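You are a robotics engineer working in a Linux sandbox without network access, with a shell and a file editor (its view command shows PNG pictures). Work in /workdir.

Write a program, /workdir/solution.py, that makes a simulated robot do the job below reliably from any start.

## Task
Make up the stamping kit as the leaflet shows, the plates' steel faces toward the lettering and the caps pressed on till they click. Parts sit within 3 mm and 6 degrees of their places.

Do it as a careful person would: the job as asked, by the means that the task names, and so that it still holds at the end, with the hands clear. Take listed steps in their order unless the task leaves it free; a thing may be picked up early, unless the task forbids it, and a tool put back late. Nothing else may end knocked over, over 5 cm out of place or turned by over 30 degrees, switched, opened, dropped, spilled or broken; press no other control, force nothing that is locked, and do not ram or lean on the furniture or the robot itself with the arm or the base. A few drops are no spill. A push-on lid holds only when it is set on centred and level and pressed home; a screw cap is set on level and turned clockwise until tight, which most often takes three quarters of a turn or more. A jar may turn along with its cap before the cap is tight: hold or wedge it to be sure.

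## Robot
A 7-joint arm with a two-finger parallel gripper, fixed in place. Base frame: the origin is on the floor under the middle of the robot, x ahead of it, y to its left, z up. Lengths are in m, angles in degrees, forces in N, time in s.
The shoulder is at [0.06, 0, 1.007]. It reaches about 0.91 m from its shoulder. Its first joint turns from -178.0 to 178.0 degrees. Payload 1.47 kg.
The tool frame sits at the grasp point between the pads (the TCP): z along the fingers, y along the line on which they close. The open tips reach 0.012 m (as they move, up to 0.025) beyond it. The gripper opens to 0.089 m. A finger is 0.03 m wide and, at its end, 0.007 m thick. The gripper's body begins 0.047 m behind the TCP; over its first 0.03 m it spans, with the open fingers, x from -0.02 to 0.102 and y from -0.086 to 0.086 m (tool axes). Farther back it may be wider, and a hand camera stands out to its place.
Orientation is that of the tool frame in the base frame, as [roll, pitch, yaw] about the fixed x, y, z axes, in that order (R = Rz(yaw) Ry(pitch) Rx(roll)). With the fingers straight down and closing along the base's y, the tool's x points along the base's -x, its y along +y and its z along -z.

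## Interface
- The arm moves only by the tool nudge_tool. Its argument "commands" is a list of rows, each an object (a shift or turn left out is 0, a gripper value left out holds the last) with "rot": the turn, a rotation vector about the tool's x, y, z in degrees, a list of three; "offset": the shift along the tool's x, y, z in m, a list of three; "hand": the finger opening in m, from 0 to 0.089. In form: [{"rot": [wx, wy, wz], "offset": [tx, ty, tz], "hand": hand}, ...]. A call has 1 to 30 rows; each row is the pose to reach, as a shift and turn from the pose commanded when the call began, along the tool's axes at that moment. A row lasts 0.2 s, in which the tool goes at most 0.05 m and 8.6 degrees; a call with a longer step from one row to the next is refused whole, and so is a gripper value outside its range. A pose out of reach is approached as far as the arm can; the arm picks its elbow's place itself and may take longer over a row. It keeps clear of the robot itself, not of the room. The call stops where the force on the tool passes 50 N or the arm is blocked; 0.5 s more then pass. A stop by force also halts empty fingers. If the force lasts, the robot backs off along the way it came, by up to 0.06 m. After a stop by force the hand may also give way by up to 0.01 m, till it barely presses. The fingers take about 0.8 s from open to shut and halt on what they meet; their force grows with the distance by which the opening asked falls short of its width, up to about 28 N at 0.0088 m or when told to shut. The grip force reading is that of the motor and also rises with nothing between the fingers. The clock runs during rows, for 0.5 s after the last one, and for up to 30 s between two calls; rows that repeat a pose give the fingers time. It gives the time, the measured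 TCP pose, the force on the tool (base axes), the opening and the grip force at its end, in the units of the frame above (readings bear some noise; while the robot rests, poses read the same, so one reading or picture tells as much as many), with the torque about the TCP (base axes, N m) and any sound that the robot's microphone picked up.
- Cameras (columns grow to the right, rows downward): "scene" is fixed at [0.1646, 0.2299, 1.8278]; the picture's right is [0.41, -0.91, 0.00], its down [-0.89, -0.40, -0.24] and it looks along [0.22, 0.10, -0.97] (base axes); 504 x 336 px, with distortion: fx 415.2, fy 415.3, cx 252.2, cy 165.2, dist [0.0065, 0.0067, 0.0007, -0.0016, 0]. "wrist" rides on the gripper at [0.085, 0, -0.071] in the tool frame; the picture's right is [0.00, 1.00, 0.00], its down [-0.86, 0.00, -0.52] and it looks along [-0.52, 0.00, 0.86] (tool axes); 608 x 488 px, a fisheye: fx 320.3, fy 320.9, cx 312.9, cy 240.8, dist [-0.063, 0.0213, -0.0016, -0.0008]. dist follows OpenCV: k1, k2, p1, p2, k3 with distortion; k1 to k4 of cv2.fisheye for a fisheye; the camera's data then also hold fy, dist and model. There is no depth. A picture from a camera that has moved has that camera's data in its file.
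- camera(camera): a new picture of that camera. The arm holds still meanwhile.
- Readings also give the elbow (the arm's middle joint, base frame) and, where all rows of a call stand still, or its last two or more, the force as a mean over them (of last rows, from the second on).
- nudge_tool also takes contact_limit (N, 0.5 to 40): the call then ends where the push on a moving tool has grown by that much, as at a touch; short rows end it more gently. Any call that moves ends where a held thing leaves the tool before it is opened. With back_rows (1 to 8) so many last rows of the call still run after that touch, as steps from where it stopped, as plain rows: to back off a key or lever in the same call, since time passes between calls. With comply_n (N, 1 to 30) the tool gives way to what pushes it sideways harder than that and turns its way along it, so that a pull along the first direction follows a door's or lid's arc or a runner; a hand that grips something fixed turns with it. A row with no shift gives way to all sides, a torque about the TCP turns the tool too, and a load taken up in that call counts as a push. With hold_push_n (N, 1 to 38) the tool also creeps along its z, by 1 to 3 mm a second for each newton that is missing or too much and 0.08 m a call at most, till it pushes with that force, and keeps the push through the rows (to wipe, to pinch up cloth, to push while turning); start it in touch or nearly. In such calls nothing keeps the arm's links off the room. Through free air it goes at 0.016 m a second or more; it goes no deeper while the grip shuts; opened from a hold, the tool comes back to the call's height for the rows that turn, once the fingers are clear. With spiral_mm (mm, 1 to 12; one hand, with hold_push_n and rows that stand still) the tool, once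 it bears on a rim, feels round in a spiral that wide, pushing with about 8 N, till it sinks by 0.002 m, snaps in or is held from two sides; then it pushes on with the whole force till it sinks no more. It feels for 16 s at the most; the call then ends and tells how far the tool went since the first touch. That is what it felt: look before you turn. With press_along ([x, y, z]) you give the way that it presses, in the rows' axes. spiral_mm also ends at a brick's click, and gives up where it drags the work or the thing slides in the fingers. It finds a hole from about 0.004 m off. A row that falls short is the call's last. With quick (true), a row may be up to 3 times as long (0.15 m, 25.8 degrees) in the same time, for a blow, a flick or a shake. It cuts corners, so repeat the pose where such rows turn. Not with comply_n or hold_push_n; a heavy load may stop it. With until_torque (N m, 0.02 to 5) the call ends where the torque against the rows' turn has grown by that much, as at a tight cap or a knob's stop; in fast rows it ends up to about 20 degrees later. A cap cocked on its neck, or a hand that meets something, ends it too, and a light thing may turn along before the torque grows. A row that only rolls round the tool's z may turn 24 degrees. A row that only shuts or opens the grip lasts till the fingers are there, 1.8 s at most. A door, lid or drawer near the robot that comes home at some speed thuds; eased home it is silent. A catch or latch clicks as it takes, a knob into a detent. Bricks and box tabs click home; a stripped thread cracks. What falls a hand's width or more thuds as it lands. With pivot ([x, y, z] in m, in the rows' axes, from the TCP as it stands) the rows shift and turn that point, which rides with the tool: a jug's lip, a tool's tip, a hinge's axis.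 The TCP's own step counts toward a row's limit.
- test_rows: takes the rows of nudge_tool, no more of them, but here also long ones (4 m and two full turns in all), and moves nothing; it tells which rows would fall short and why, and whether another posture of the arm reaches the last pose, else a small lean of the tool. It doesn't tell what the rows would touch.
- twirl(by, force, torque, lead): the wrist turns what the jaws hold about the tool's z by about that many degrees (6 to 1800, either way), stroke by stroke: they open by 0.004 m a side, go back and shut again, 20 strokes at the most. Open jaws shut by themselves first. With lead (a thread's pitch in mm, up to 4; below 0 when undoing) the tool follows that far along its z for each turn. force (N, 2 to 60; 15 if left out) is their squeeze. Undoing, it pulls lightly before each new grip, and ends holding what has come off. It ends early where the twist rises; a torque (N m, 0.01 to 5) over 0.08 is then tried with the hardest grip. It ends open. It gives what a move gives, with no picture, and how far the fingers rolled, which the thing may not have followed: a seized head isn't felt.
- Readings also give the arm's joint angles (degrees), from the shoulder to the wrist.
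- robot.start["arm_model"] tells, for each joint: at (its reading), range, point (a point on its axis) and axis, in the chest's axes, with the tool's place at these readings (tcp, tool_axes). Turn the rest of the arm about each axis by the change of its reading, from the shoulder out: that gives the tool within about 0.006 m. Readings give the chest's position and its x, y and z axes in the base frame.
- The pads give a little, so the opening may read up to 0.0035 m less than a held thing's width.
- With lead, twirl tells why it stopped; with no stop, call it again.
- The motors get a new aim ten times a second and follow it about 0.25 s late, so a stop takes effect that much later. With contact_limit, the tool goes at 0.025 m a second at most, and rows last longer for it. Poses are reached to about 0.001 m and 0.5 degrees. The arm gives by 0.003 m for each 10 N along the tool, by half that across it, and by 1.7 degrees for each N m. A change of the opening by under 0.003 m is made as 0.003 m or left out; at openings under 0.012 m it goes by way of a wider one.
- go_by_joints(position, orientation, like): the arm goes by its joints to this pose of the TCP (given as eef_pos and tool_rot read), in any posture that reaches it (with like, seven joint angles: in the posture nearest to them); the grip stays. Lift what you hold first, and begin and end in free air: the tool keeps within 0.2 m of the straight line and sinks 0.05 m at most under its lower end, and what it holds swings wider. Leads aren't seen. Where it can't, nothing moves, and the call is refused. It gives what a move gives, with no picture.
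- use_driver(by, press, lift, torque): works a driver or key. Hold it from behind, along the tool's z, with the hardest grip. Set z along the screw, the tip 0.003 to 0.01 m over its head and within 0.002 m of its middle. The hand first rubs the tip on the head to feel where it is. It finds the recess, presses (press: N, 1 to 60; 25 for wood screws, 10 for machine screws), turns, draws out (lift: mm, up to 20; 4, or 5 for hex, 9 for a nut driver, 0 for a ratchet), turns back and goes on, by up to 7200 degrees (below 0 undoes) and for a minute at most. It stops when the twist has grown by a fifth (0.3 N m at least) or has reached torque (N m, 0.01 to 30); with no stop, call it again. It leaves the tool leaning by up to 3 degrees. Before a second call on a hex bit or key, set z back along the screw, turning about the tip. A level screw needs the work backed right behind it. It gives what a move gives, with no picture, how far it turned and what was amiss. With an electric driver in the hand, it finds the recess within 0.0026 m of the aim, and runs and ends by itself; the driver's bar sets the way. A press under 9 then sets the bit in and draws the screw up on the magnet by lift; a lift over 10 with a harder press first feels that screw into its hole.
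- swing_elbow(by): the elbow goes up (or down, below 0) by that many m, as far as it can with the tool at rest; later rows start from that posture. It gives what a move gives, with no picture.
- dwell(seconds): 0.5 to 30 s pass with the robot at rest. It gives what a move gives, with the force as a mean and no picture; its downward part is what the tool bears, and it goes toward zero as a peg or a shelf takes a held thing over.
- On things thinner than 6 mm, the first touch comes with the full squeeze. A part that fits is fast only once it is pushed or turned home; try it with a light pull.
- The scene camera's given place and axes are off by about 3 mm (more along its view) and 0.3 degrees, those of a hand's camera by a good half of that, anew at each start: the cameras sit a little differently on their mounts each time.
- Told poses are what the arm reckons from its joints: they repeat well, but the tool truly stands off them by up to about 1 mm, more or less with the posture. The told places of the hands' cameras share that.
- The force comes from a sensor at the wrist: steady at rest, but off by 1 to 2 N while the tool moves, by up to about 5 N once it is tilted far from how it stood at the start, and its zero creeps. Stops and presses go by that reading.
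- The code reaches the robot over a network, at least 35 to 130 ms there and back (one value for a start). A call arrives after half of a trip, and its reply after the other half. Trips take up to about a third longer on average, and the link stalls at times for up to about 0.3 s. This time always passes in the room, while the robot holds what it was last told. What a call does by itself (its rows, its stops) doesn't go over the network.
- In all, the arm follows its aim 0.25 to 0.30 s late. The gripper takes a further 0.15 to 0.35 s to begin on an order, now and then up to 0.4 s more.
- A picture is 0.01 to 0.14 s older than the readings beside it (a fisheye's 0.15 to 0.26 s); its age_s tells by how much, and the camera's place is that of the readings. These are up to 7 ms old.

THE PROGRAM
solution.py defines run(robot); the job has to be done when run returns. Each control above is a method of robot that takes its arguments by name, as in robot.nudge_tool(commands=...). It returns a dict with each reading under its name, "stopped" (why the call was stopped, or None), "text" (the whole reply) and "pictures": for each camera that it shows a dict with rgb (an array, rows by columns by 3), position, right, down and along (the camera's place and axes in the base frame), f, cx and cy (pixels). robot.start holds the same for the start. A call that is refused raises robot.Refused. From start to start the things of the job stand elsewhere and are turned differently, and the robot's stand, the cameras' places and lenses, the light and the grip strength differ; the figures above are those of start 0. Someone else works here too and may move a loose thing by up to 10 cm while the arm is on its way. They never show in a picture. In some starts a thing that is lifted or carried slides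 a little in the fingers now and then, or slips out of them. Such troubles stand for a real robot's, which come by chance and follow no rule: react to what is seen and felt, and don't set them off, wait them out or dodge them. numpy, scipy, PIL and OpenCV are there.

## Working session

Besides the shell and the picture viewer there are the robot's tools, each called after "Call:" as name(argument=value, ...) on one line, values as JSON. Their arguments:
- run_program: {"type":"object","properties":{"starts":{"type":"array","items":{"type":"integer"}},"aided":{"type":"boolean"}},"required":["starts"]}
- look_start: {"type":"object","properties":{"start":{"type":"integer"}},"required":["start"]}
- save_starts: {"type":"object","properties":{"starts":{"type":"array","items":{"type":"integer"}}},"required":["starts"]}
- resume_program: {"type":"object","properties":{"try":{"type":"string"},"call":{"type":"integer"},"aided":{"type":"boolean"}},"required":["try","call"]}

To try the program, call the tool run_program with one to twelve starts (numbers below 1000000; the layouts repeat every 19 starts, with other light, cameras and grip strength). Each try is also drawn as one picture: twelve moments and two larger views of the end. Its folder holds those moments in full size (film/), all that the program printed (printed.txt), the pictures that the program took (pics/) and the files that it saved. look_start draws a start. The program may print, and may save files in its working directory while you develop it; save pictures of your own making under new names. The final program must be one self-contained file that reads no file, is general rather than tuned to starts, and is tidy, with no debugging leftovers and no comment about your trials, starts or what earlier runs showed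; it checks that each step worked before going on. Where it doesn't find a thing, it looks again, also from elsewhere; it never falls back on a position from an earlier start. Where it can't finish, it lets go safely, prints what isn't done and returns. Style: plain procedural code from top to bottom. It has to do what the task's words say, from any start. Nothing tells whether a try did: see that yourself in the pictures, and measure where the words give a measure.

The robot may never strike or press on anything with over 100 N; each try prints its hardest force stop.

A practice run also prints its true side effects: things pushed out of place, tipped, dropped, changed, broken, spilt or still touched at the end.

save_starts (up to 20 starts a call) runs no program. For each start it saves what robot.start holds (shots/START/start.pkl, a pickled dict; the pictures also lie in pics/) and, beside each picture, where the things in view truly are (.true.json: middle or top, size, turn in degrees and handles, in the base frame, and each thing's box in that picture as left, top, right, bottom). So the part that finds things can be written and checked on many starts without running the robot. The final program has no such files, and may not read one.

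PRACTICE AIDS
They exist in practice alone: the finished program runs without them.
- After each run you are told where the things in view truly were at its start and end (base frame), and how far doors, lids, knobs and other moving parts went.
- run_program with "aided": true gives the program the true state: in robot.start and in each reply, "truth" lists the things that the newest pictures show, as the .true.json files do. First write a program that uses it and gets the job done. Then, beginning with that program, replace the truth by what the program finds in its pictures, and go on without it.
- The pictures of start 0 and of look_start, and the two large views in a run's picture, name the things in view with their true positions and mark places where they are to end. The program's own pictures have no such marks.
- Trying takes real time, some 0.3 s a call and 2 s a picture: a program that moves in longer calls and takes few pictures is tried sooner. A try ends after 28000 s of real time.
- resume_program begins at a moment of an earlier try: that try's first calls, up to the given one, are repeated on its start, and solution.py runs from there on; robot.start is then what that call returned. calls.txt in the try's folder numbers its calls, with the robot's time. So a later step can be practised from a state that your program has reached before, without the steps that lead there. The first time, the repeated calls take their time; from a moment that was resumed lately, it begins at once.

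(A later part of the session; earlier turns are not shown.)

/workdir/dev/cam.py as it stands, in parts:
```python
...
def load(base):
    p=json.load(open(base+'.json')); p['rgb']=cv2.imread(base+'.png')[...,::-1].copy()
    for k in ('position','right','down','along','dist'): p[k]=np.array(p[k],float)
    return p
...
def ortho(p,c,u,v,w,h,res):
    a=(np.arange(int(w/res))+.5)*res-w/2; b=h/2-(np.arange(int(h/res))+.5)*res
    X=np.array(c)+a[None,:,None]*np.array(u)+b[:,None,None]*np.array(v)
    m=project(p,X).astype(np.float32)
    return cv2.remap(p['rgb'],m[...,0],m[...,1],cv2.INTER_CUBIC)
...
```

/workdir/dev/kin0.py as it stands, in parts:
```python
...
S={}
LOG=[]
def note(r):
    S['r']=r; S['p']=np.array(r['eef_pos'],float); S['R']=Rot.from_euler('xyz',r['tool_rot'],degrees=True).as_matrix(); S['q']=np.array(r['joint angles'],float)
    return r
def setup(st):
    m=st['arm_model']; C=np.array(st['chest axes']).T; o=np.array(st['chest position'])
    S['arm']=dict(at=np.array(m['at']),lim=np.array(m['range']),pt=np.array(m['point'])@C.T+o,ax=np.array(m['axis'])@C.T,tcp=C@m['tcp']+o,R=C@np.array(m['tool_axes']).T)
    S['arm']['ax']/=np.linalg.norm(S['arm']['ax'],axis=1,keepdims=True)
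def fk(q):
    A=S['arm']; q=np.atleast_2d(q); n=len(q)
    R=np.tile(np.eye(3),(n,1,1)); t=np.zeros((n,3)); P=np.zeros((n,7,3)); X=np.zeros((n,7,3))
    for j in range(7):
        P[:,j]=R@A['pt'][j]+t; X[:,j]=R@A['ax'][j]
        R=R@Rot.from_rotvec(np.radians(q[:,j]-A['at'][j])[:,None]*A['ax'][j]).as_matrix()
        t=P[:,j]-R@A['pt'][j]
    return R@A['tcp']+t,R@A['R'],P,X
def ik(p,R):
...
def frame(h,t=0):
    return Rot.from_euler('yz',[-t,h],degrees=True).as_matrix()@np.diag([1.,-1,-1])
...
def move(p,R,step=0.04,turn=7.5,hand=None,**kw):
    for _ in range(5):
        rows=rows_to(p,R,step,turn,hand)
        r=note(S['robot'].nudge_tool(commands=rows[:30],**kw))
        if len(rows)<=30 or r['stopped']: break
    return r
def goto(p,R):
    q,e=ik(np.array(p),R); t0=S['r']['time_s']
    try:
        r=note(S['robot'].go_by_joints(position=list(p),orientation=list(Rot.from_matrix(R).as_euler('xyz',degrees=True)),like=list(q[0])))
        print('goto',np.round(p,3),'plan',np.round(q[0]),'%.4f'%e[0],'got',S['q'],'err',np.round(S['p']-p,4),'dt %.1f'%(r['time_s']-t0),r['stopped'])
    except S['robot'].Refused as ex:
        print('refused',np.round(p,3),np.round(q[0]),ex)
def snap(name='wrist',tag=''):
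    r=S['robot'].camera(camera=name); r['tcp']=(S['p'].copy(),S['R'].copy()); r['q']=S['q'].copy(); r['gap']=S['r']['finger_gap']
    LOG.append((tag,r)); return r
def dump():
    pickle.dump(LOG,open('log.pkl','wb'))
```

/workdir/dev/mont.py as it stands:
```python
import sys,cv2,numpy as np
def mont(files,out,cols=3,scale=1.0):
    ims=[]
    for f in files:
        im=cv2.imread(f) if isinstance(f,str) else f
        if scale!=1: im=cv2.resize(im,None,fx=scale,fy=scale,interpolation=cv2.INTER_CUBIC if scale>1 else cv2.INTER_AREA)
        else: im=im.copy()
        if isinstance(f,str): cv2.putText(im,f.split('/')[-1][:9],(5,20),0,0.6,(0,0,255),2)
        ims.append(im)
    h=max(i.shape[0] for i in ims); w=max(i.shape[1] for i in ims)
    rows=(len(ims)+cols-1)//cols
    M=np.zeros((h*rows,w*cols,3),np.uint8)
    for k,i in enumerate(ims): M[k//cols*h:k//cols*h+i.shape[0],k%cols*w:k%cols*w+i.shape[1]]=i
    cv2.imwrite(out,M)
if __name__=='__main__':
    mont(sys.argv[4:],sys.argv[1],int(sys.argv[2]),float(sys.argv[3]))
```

Call:
run_program(starts=[7])

```text
start 7: the program ran to its end; ended at 14 s after 17 calls; force stops 0; side effects: none; picture: runs/006_start7/film.png
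truly, at the start (base frame, m): stamping caddy middle [0.494, -0.14, 0.755], turned -91.0 degrees; teal stamper barrel middle [0.56, -0.359, 0.768], turned 47.0 degrees; silicone head middle [0.361, -0.488, 0.753], turned 93.0 degrees; purple stamper barrel middle [0.506, -0.499, 0.768], turned -176.0 degrees; silicone head middle [0.424, -0.434, 0.761], turned -87.0 degrees; pink stamper barrel middle [0.425, -0.351, 0.768], turned -115.0 degrees; silicone head middle [0.427, -0.494, 0.761], turned -87.0 degrees; white mini polish middle [0.436, 0.087, 0.777], turned -12.0 degrees; gold mini polish middle [0.398, 0.287, 0.754], turned 177.0 degrees; red mini polish middle [0.378, -0.006, 0.753], turned -2.0 degrees; green mini polish middle [0.398, 0.166, 0.777], turned -93.0 degrees; blue backed plate middle [0.514, 0.138, 0.785], turned -93.0 degrees; yellow backed plate middle [0.582, 0.135, 0.785], turned -93.0 degrees; red backed plate middle [0.548, 0.136, 0.785], turned -93.0 degrees; plain scraper middle [0.48, 0.139, 0.773], turned -93.0 degrees; stamper cap middle [0.485, -0.345, 0.762], turned 67.0 degrees
truly, at the end (base frame, m): stamping caddy middle [0.494, -0.14, 0.755], turned -91.0 degrees; teal stamper barrel middle [0.56, -0.359, 0.768], turned 47.0 degrees; silicone head middle [0.361, -0.488, 0.753], turned 93.0 degrees; purple stamper barrel middle [0.506, -0.499, 0.768], turned -176.0 degrees; silicone head middle [0.424, -0.434, 0.761], turned -87.0 degrees; pink stamper barrel middle [0.425, -0.351, 0.768], turned -115.0 degrees; silicone head middle [0.427, -0.494, 0.761], turned -87.0 degrees; white mini polish middle [0.436, 0.087, 0.777], turned -12.0 degrees; red mini polish middle [0.378, -0.006, 0.753], turned -2.0 degrees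; green mini polish middle [0.398, 0.166, 0.777], turned -93.0 degrees; blue backed plate middle [0.514, 0.138, 0.785], turned -93.0 degrees; red backed plate middle [0.548, 0.136, 0.785], turned -93.0 degrees; plain scraper middle [0.48, 0.139, 0.773], turned -93.0 degrees; stamper cap middle [0.485, -0.345, 0.762], turned 67.0 degrees; stamper cap middle [0.486, -0.431, 0.762], turned -87.0 degrees; stamper cap middle [0.553, -0.425, 0.762], turned 12.0 degrees
goto [ 0.152 -0.601  1.226] plan [-70.  10.   0.  76. -35.  73.  61.] 0.0000 got [-71.4  10.    1.9  75.5 -34.9  73.   61. ] err [-0.0002 -0.0004  0.0004] dt 2.8 None
0.0888 0.0 4.8
0.0437 0.0 6.6
0.0196 0.1 8.1
0.0 23.1 9.5
goto [ 0.152 -0.601  1.226] plan [-70.  10.   0.  76. -35.  73. 151.] 0.0000 got [-65.    9.9  -5.4  75.9 -33.9  72.4 150.9] err [ 0.0004 -0.0001 -0.    ] dt 2.5 None
```

```bash
cd /workdir; python3 - <<'E'
import sys,pickle; sys.path.insert(0,'dev')
from cam import *
L=pickle.load(open('runs/006_start7/log.pkl','rb'))
outs=[]
for k in (0,2,4,8):
    r=L[k][1]; p=r['pictures']['scene']; t,R=r['tcp']
    c=t-0.05*R[:,2]+(0.015*R[:,0] if k<8 else 0)
    o=ortho(p,c,R[:,1] if k<8 else R[:,0],-R[:,2],.22,.17,.00025).copy()
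    o=(255*(o/255.)**0.6).astype(np.uint8)
    for x in range(-10,11,1): cv2.line(o,(440+x*40,0),(440+x*40,680),(255,0,0) if x%5 else (0,255,0))
    for z in range(-3,14,1): cv2.line(o,(0,340+200-z*40),(880,340+200-z*40),(255,0,0) if z%5 else (0,255,0))
    outs.append(o)
cv2.imwrite('/tmp/a.png',np.vstack([np.hstack(outs[:2]),np.hstack(outs[2:])])[...,::-1])
import mont
mont.mont([L[k][1]['pictures']['wrist']['rgb'][...,::-1] for k in (1,3,5)],'/tmp/b.png',3)
E
```

```text
(no output)
```

View /tmp/a.png

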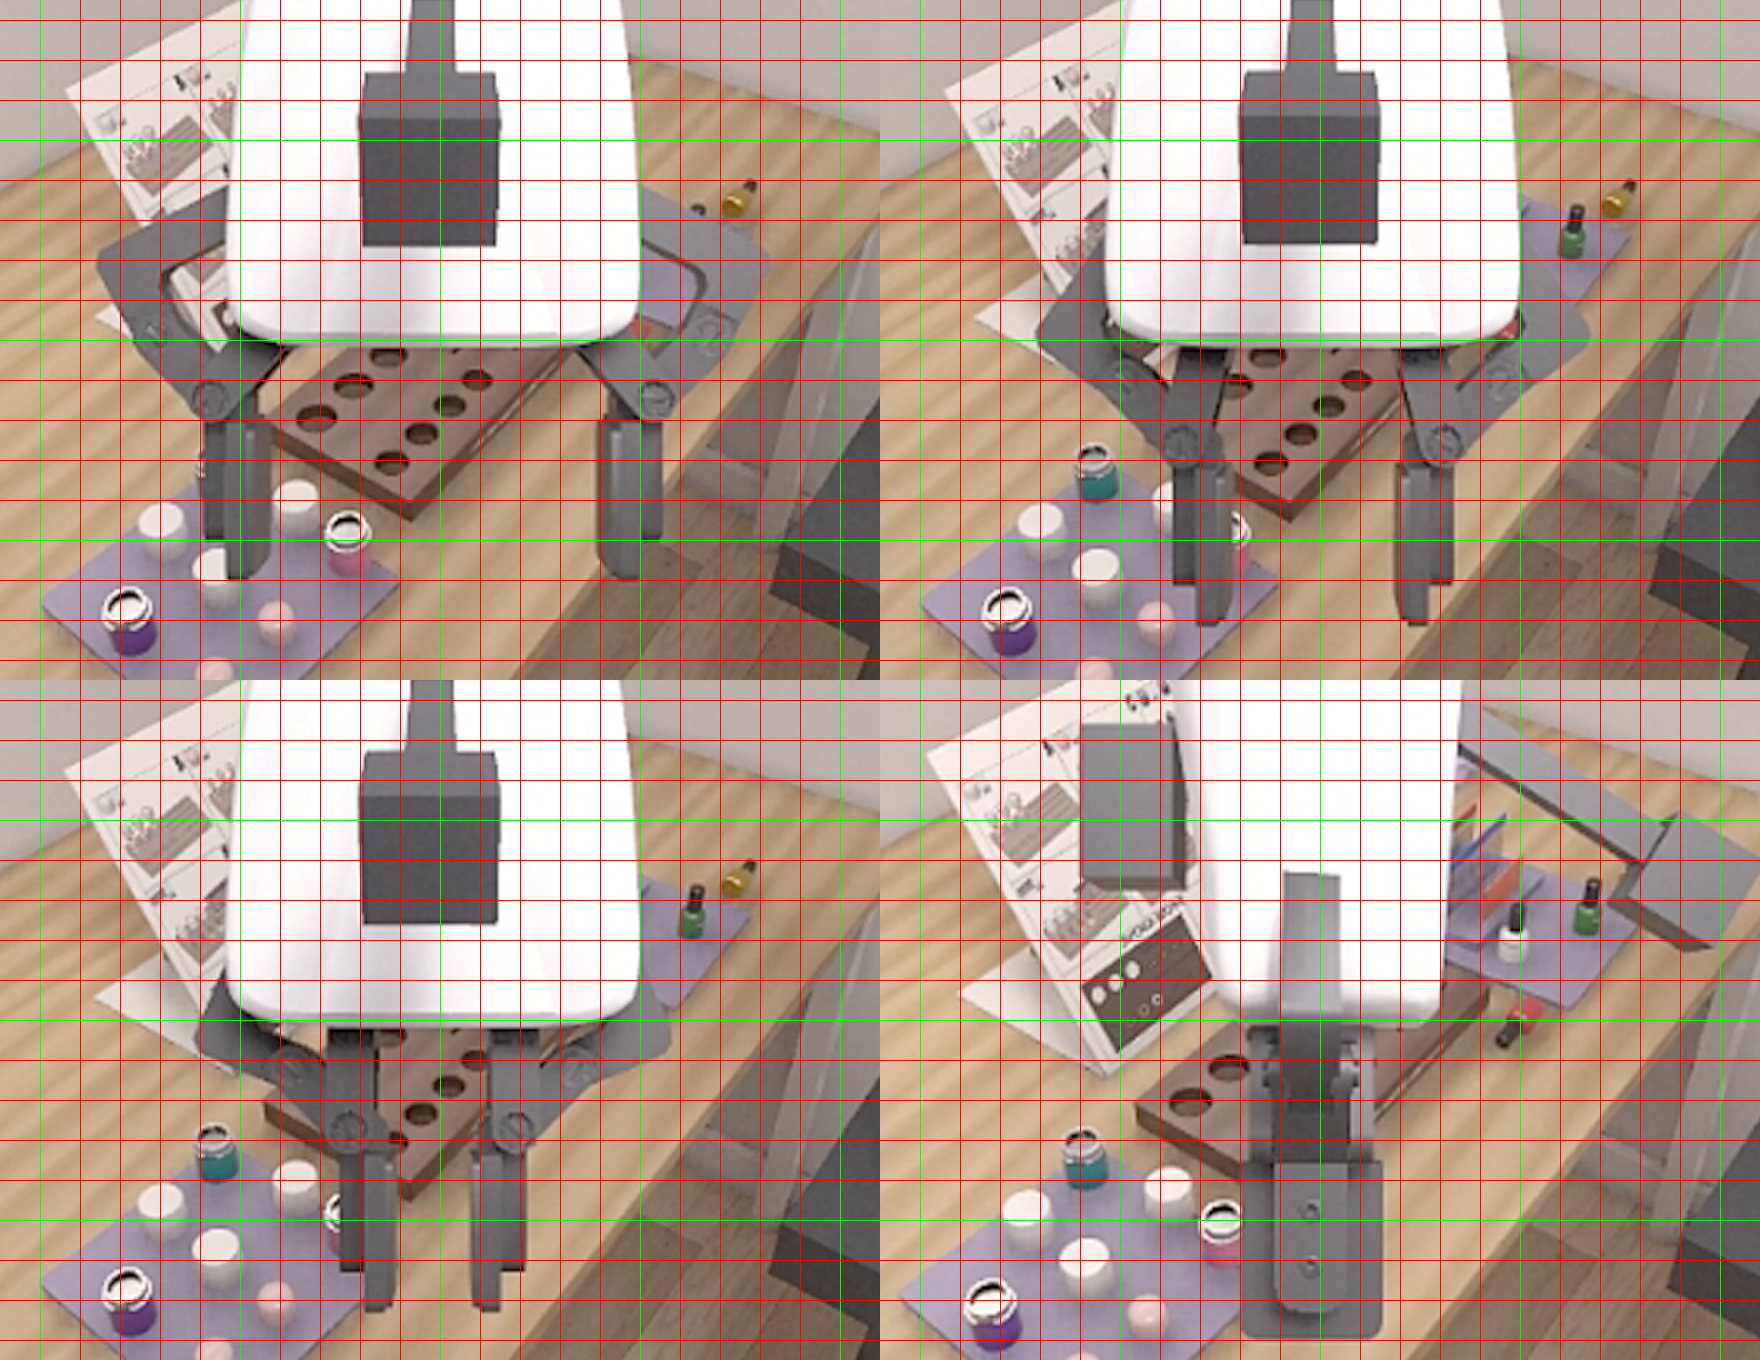

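View /tmp/b.png

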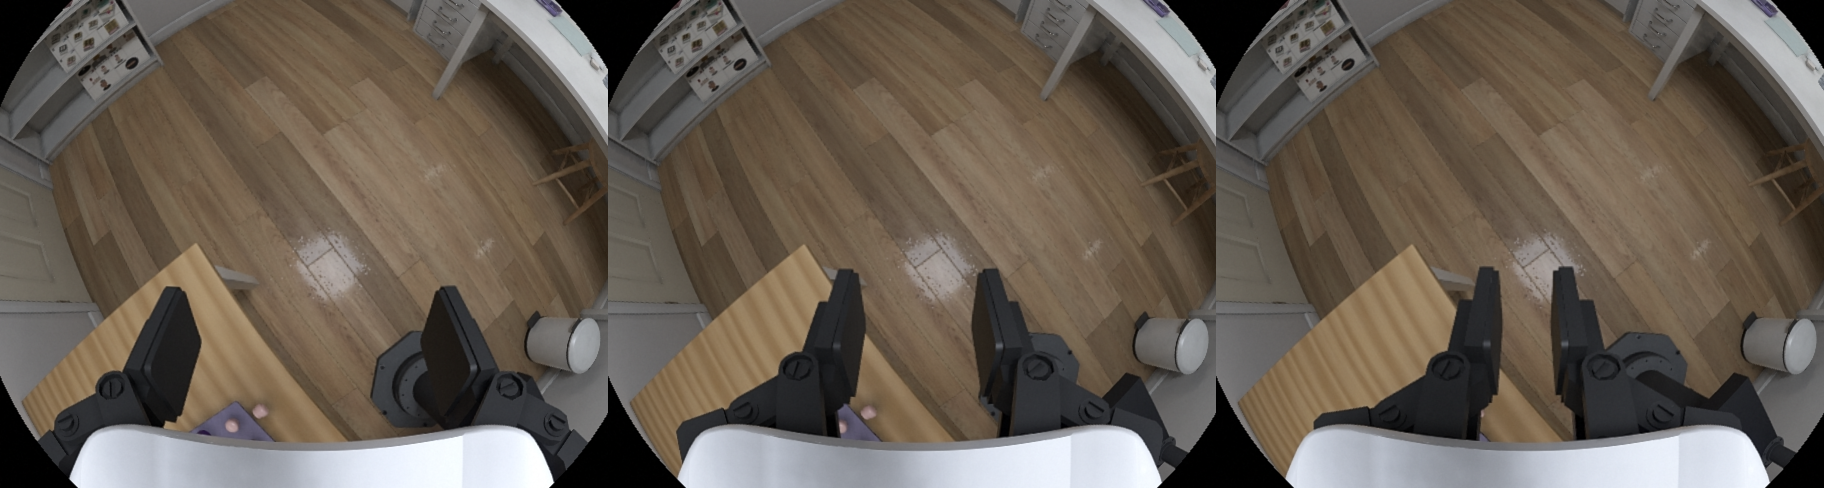

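```bash
cd /workdir; cat dev/kin0.py > solution.py; cat >> solution.py <<'E'
TR={}
def keep(r):
    for t in r.get('truth',[]):
        k=[k for k in TR if k[0]==t['name'] and np.linalg.norm(np.array(k[1])-t['centre'])<0.01]
        if not k: TR[(t['name'],tuple(t['centre']))]=t
def along(P,Rs):
    k=0
    while k<len(P):
        rows=[]
        while k<len(P) and len(rows)<30:
            w=Rot.from_matrix(S['R'].T@Rs[k]).as_rotvec(degrees=True)
            if np.linalg.norm(w)>165: break
            rows.append({'offset':list(S['R'].T@(P[k]-S['p'])),'rot':list(w)}); k+=1
        r=note(S['robot'].nudge_tool(commands=rows))
        if r['stopped']: print('STOP',r['stopped']); return
def travel(p,R):
    p=np.array(p)
    q,e=ik(np.array([S['p'],p]),np.array([S['R'],R]))
    if abs(q[0,6]-S['q'][6])>180: q[0,6]+=360*np.sign(S['q'][6]-q[0,6])
    s=np.linspace(0,1,200)[:,None]
    P,Rs,_,_=fk(q[0]+(q[1]-q[0])*s); P=S['p']+(p-S['p'])*s
    d=np.maximum(np.linalg.norm(np.diff(P,axis=0),axis=1)/0.04,np.degrees(Rot.from_matrix(Rs[1:]@Rs[:-1].transpose(0,2,1)).magnitude())/7)
    c=np.r_[0,np.cumsum(d)]; n=int(np.ceil(c[-1])); idx=np.minimum(np.searchsorted(c,np.arange(1,n+1)*c[-1]/n-1e-9),199)
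    t0=S['r']['time_s']
    along(P[idx],Rs[idx])
    DR.append((np.round(q[1]),S['q'],np.round(1000*(S['p']-p),1),n,round(S['r']['time_s']-t0,1)))
DR=[]
def view(c,h,elev,dist,tag):
    R=frame(h,elev-59); cam=np.array(c)-dist*(R@np.array([-.5165,0,.8563])); p=cam-R@np.array([.085,0,-.07])
    q,e=ik(p,R)
    if e[0]>0.001 or abs(q[0,6])>160 or q[0,3]>172: return
    if np.linalg.norm((p-S['p'])[:2])>0.3 and S['p'][2]<0.9: move(S['p']+[0,0,0.04],S['R'])
    travel(p,R); keep(snap(tag=tag))
def run(robot):
    S['robot']=robot; note(robot.start); setup(robot.start); keep(robot.start)
    move([S['p'][0],S['p'][1],1.12],S['R'])
    cad=[t for t in TR.values() if t['name']=='stamping caddy'][0]; c=np.array(cad['centre'])
    pl=[t for t in TR.values() if t['name']=='red backed plate'][0]; fwd=pl['yaw']+90
    az=np.degrees(np.arctan2(c[1],c[0]-0.06))
    for a in (15,az+28,az,az-28):
        p=np.array([0.06+0.42*np.cos(np.radians(a)),0.42*np.sin(np.radians(a)),1.10])
        goto(p,frame(a,40)); keep(snap(tag='survey'))
    c[2]=0.77
    travel(c+[0,0,0.3],frame(az-90))
    for h,el in ((az-140,59),(az-70,75),(az+70,75),(az+140,59)):
        view(c,h,el,0.27,'caddy')
    for h,el in ((fwd+135,60),(fwd+90,65),(fwd-90,65)):
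        view(np.array(pl['centre'])-0.015*np.array([np.cos(np.radians(fwd)),np.sin(np.radians(fwd)),0]),h,el,0.21,'rack')
    sg=-1
    for key in ('polish','barrel','head','cap'):
        for t in [t for t in TR.values() if t['name'].endswith(key)]:
            for h in (sg*135,-sg*110) if (key!='cap' or t['tilt']>5) else (sg*100,):
                view(t['centre'],fwd+h,50,0.2,t['name']+'@'+str(t['centre']))
            sg=-sg
    LOG.append(('truth',list(TR.values()))); LOG.append(('drift',DR))
    dump()
E
sed -i "s/^        print('goto'.*/        pass/" solution.py
```

```text
(no output)
```

Call:
run_program(starts=[19,20], aided=true)

```text
start 19: the program ran to its end; ended at 151 s after 76 calls; force stops 0; side effects: none; picture: runs/007_start19/film.png
truly, at the start (base frame, m): stamping caddy middle [0.467, 0.304, 0.755], turned 50.0 degrees; teal stamper barrel middle [0.741, 0.191, 0.768], turned -139.0 degrees; silicone head middle [0.607, 0.159, 0.761], turned -131.0 degrees; purple stamper barrel middle [0.765, 0.143, 0.768], turned -45.0 degrees; silicone head middle [0.61, 0.029, 0.753], turned -41.0 degrees; pink stamper barrel middle [0.68, 0.228, 0.768], turned -45.0 degrees; silicone head middle [0.677, 0.055, 0.761], turned -45.0 degrees; white mini polish middle [0.448, 0.491, 0.754], turned 40.0 degrees; gold mini polish middle [0.188, 0.688, 0.754], turned -122.0 degrees; red mini polish middle [0.259, 0.486, 0.777], turned -20.0 degrees; green mini polish middle [0.199, 0.501, 0.777], turned -45.0 degrees; blue backed plate middle [0.298, 0.567, 0.785], turned -45.0 degrees; yellow backed plate middle [0.346, 0.615, 0.785], turned -45.0 degrees; red backed plate middle [0.322, 0.591, 0.785], turned -45.0 degrees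; plain scraper middle [0.274, 0.543, 0.773], turned -45.0 degrees; stamper cap middle [0.575, 0.086, 0.759], turned 32.0 degrees
truly, at the end (base frame, m): stamping caddy middle [0.467, 0.304, 0.755], turned 50.0 degrees; teal stamper barrel middle [0.741, 0.191, 0.768], turned -139.0 degrees; silicone head middle [0.607, 0.159, 0.761], turned -131.0 degrees; purple stamper barrel middle [0.765, 0.143, 0.768], turned -45.0 degrees; silicone head middle [0.61, 0.029, 0.753], turned -41.0 degrees; pink stamper barrel middle [0.68, 0.228, 0.768], turned -45.0 degrees; silicone head middle [0.677, 0.055, 0.761], turned -45.0 degrees; white mini polish middle [0.448, 0.491, 0.754], turned 40.0 degrees; gold mini polish middle [0.188, 0.688, 0.754], turned -122.0 degrees; red mini polish middle [0.259, 0.486, 0.777], turned -20.0 degrees; green mini polish middle [0.199, 0.501, 0.777], turned -45.0 degrees; blue backed plate middle [0.298, 0.567, 0.785], turned -45.0 degrees; yellow backed plate middle [0.346, 0.615, 0.785], turned -45.0 degrees; red backed plate middle [0.322, 0.591, 0.785], turned -45.0 degrees; plain scraper middle [0.274, 0.543, 0.773], turned -45.0 degrees; stamper cap middle [0.575, 0.086, 0.759], turned 32.0 degrees

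start 20: the program ran to its end; ended at 124 s after 68 calls; force stops 0; side effects: none; picture: runs/007_start20/film.png
truly, at the start (base frame, m): stamping caddy middle [0.413, -0.195, 0.755], turned 115.0 degrees; teal stamper barrel middle [0.542, -0.48, 0.768], turned -90.0 degrees; silicone head middle [0.418, -0.42, 0.761], turned -90.0 degrees; purple stamper barrel middle [0.569, -0.615, 0.757], turned 0.0 degrees; silicone head middle [0.333, -0.482, 0.753], turned 169.0 degrees; pink stamper barrel middle [0.542, -0.42, 0.768], turned -90.0 degrees; silicone head middle [0.39, -0.554, 0.761], turned -57.0 degrees; white mini polish middle [0.374, 0.039, 0.777], turned -40.0 degrees; gold mini polish middle [0.301, 0.181, 0.753], turned -86.0 degrees; red mini polish middle [0.449, 0.042, 0.777], turned 33.0 degrees; green mini polish middle [0.395, 0.114, 0.777], turned -86.0 degrees; blue backed plate middle [0.513, 0.099, 0.785], turned -86.0 degrees; yellow backed plate middle [0.581, 0.103, 0.785], turned -86.0 degrees; red backed plate middle [0.547, 0.101, 0.785], turned -86.0 degrees; plain scraper middle [0.479, 0.097, 0.773], turned -86.0 degrees; stamper cap middle [0.481, -0.401, 0.762], turned -86.0 degrees
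truly, at the end (base frame, m): stamping caddy middle [0.413, -0.195, 0.755], turned 115.0 degrees; teal stamper barrel middle [0.542, -0.48, 0.768], turned -90.0 degrees; silicone head middle [0.418, -0.42, 0.761], turned -90.0 degrees; purple stamper barrel middle [0.569, -0.615, 0.757], turned 0.0 degrees; silicone head middle [0.333, -0.482, 0.753], turned 169.0 degrees; pink stamper barrel middle [0.542, -0.42, 0.768], turned -90.0 degrees; silicone head middle [0.39, -0.554, 0.761], turned -57.0 degrees; white mini polish middle [0.374, 0.039, 0.777], turned -40.0 degrees; gold mini polish middle [0.301, 0.181, 0.753], turned -86.0 degrees; red mini polish middle [0.449, 0.042, 0.777], turned 33.0 degrees; green mini polish middle [0.395, 0.114, 0.777], turned -86.0 degrees; blue backed plate middle [0.513, 0.099, 0.785], turned -86.0 degrees; yellow backed plate middle [0.581, 0.103, 0.785], turned -86.0 degrees; red backed plate middle [0.547, 0.101, 0.785], turned -86.0 degrees; plain scraper middle [0.479, 0.097, 0.773], turned -86.0 degrees; stamper cap middle [0.481, -0.401, 0.762], turned -86.0 degrees
```

```bash
cd /workdir; python3 - <<'E'
import pickle,glob,numpy as np
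np.set_printoptions(suppress=True,linewidth=200)
for f in sorted(glob.glob('runs/007*/log.pkl'))[1:]:
    L=pickle.load(open(f,'rb')); print(f,len(L),len(L[-2][1]))
    for d in L[-1][1][:22]: print(d[0].astype(int),d[1].astype(int),d[2],d[3],d[4])
E
```

```text
runs/007_start20/log.pkl 30 16
[-29 -15   0 115   0  79  90] [-62 -17  28 115   8  79  82] [-0.5  0.1  0.4] 11 2.8
[-34 -18   0 142   0  57 134] [-71 -22  34 141  14  58 122] [ 0.4  0.5 -0.4] 8 2.2
[-23 -13   0 137 -19  54  87] [-60 -16  35 137  -7  51  77] [ 0.5 -0.7 -0.1] 11 2.8
[-35 -13   0 137  19  54 -87] [-40 -13   5 137  21  53 -89] [0.  0.6 0.6] 21 4.9
[ -23  -18    0  142    0   57 -134] [ -33  -18    9  141    3   56 -137] [-0.7 -0.1 -0.9] 11 2.8
[  14    5    0  123    1   52 -126] [ -12    6   27  122   -2   52 -122] [0.5 0.4 0.8] 8 2.2
[ 11   7   0 121   8  52 -88] [-11   7  23 121   3  51 -85] [-0.1  0.   0.2] 7 2.1
[ 13   7   0 120  -7  54 103] [  3   7   9 119  -9  54 104] [-0.1  0.7  0.2] 26 6.5
[ -1 -33   0 165  10  43 123] [ -6 -33   5 164  15  43 118] [-0.4 -0.4 -1.1] 7 2.0
[ 18 -25   0 158 -12  47 -87] [ 40 -26 -22 157 -25  49 -77] [ 0.7  0.  -0.2] 36 8.4
[ 48 -23   0 161 -13  43 -81] [ 57 -23  -9 160 -18  44 -76] [-1.5  0.7 -0.7] 5 1.8
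[ 29 -34   0 170  10  38 127] [ 13 -35  18 169  26  41 115] [0.5 0.3 0.4] 36 8.4
[  0 -15   0 151  11  39 122] [ -9 -15   9 151  14  39 119] [ 0.4 -0.7  0.5] 5 2.0
[ 15 -10   0 145 -13  44 -90] [ 18  -9  -4 144 -13  44 -89] [ 0.8 -0.7 -0.7] 36 8.4
[  28  -20    0  154  -12   43 -102] [  27  -20    0  154  -12   42 -101] [-0.8  0.6  0.3] 4 1.4
[ 10 -21   0 155  12  42 107] [-11 -22  21 154  23  44  98] [-0.6  0.1 -0.2] 36 8.5
[-51  52   0  56   9  73  78] [-46  52  -8  55  16  74  75] [-0.2 -0.2  1.9] 16 3.8
[ -43   34    0   89   -5   49 -154] [ -66   38   31   87  -28   52 -140] [-0.8 -0.4  0.1] 36 8.3
[-47  40   0  77  10  64  80] [-40  40  -8  77  16  65  76] [ 0.1  0.9 -0.5] 36 8.5
[ -39   27    0  100   -6   45 -149] [ -65   31   31   99  -26   48 -136] [-0.5  0.  -0.2] 36 8.4
[-55  30   0  94   8  62  47] [-49  30  -6  93  11  63  45] [-0.3  0.2 -0.3] 32 7.6
[-67  28   0  98  10  58  59] [-57  28 -10  97  15  58  54] [ 0.2 -0.5 -0.2] 4 1.5
```

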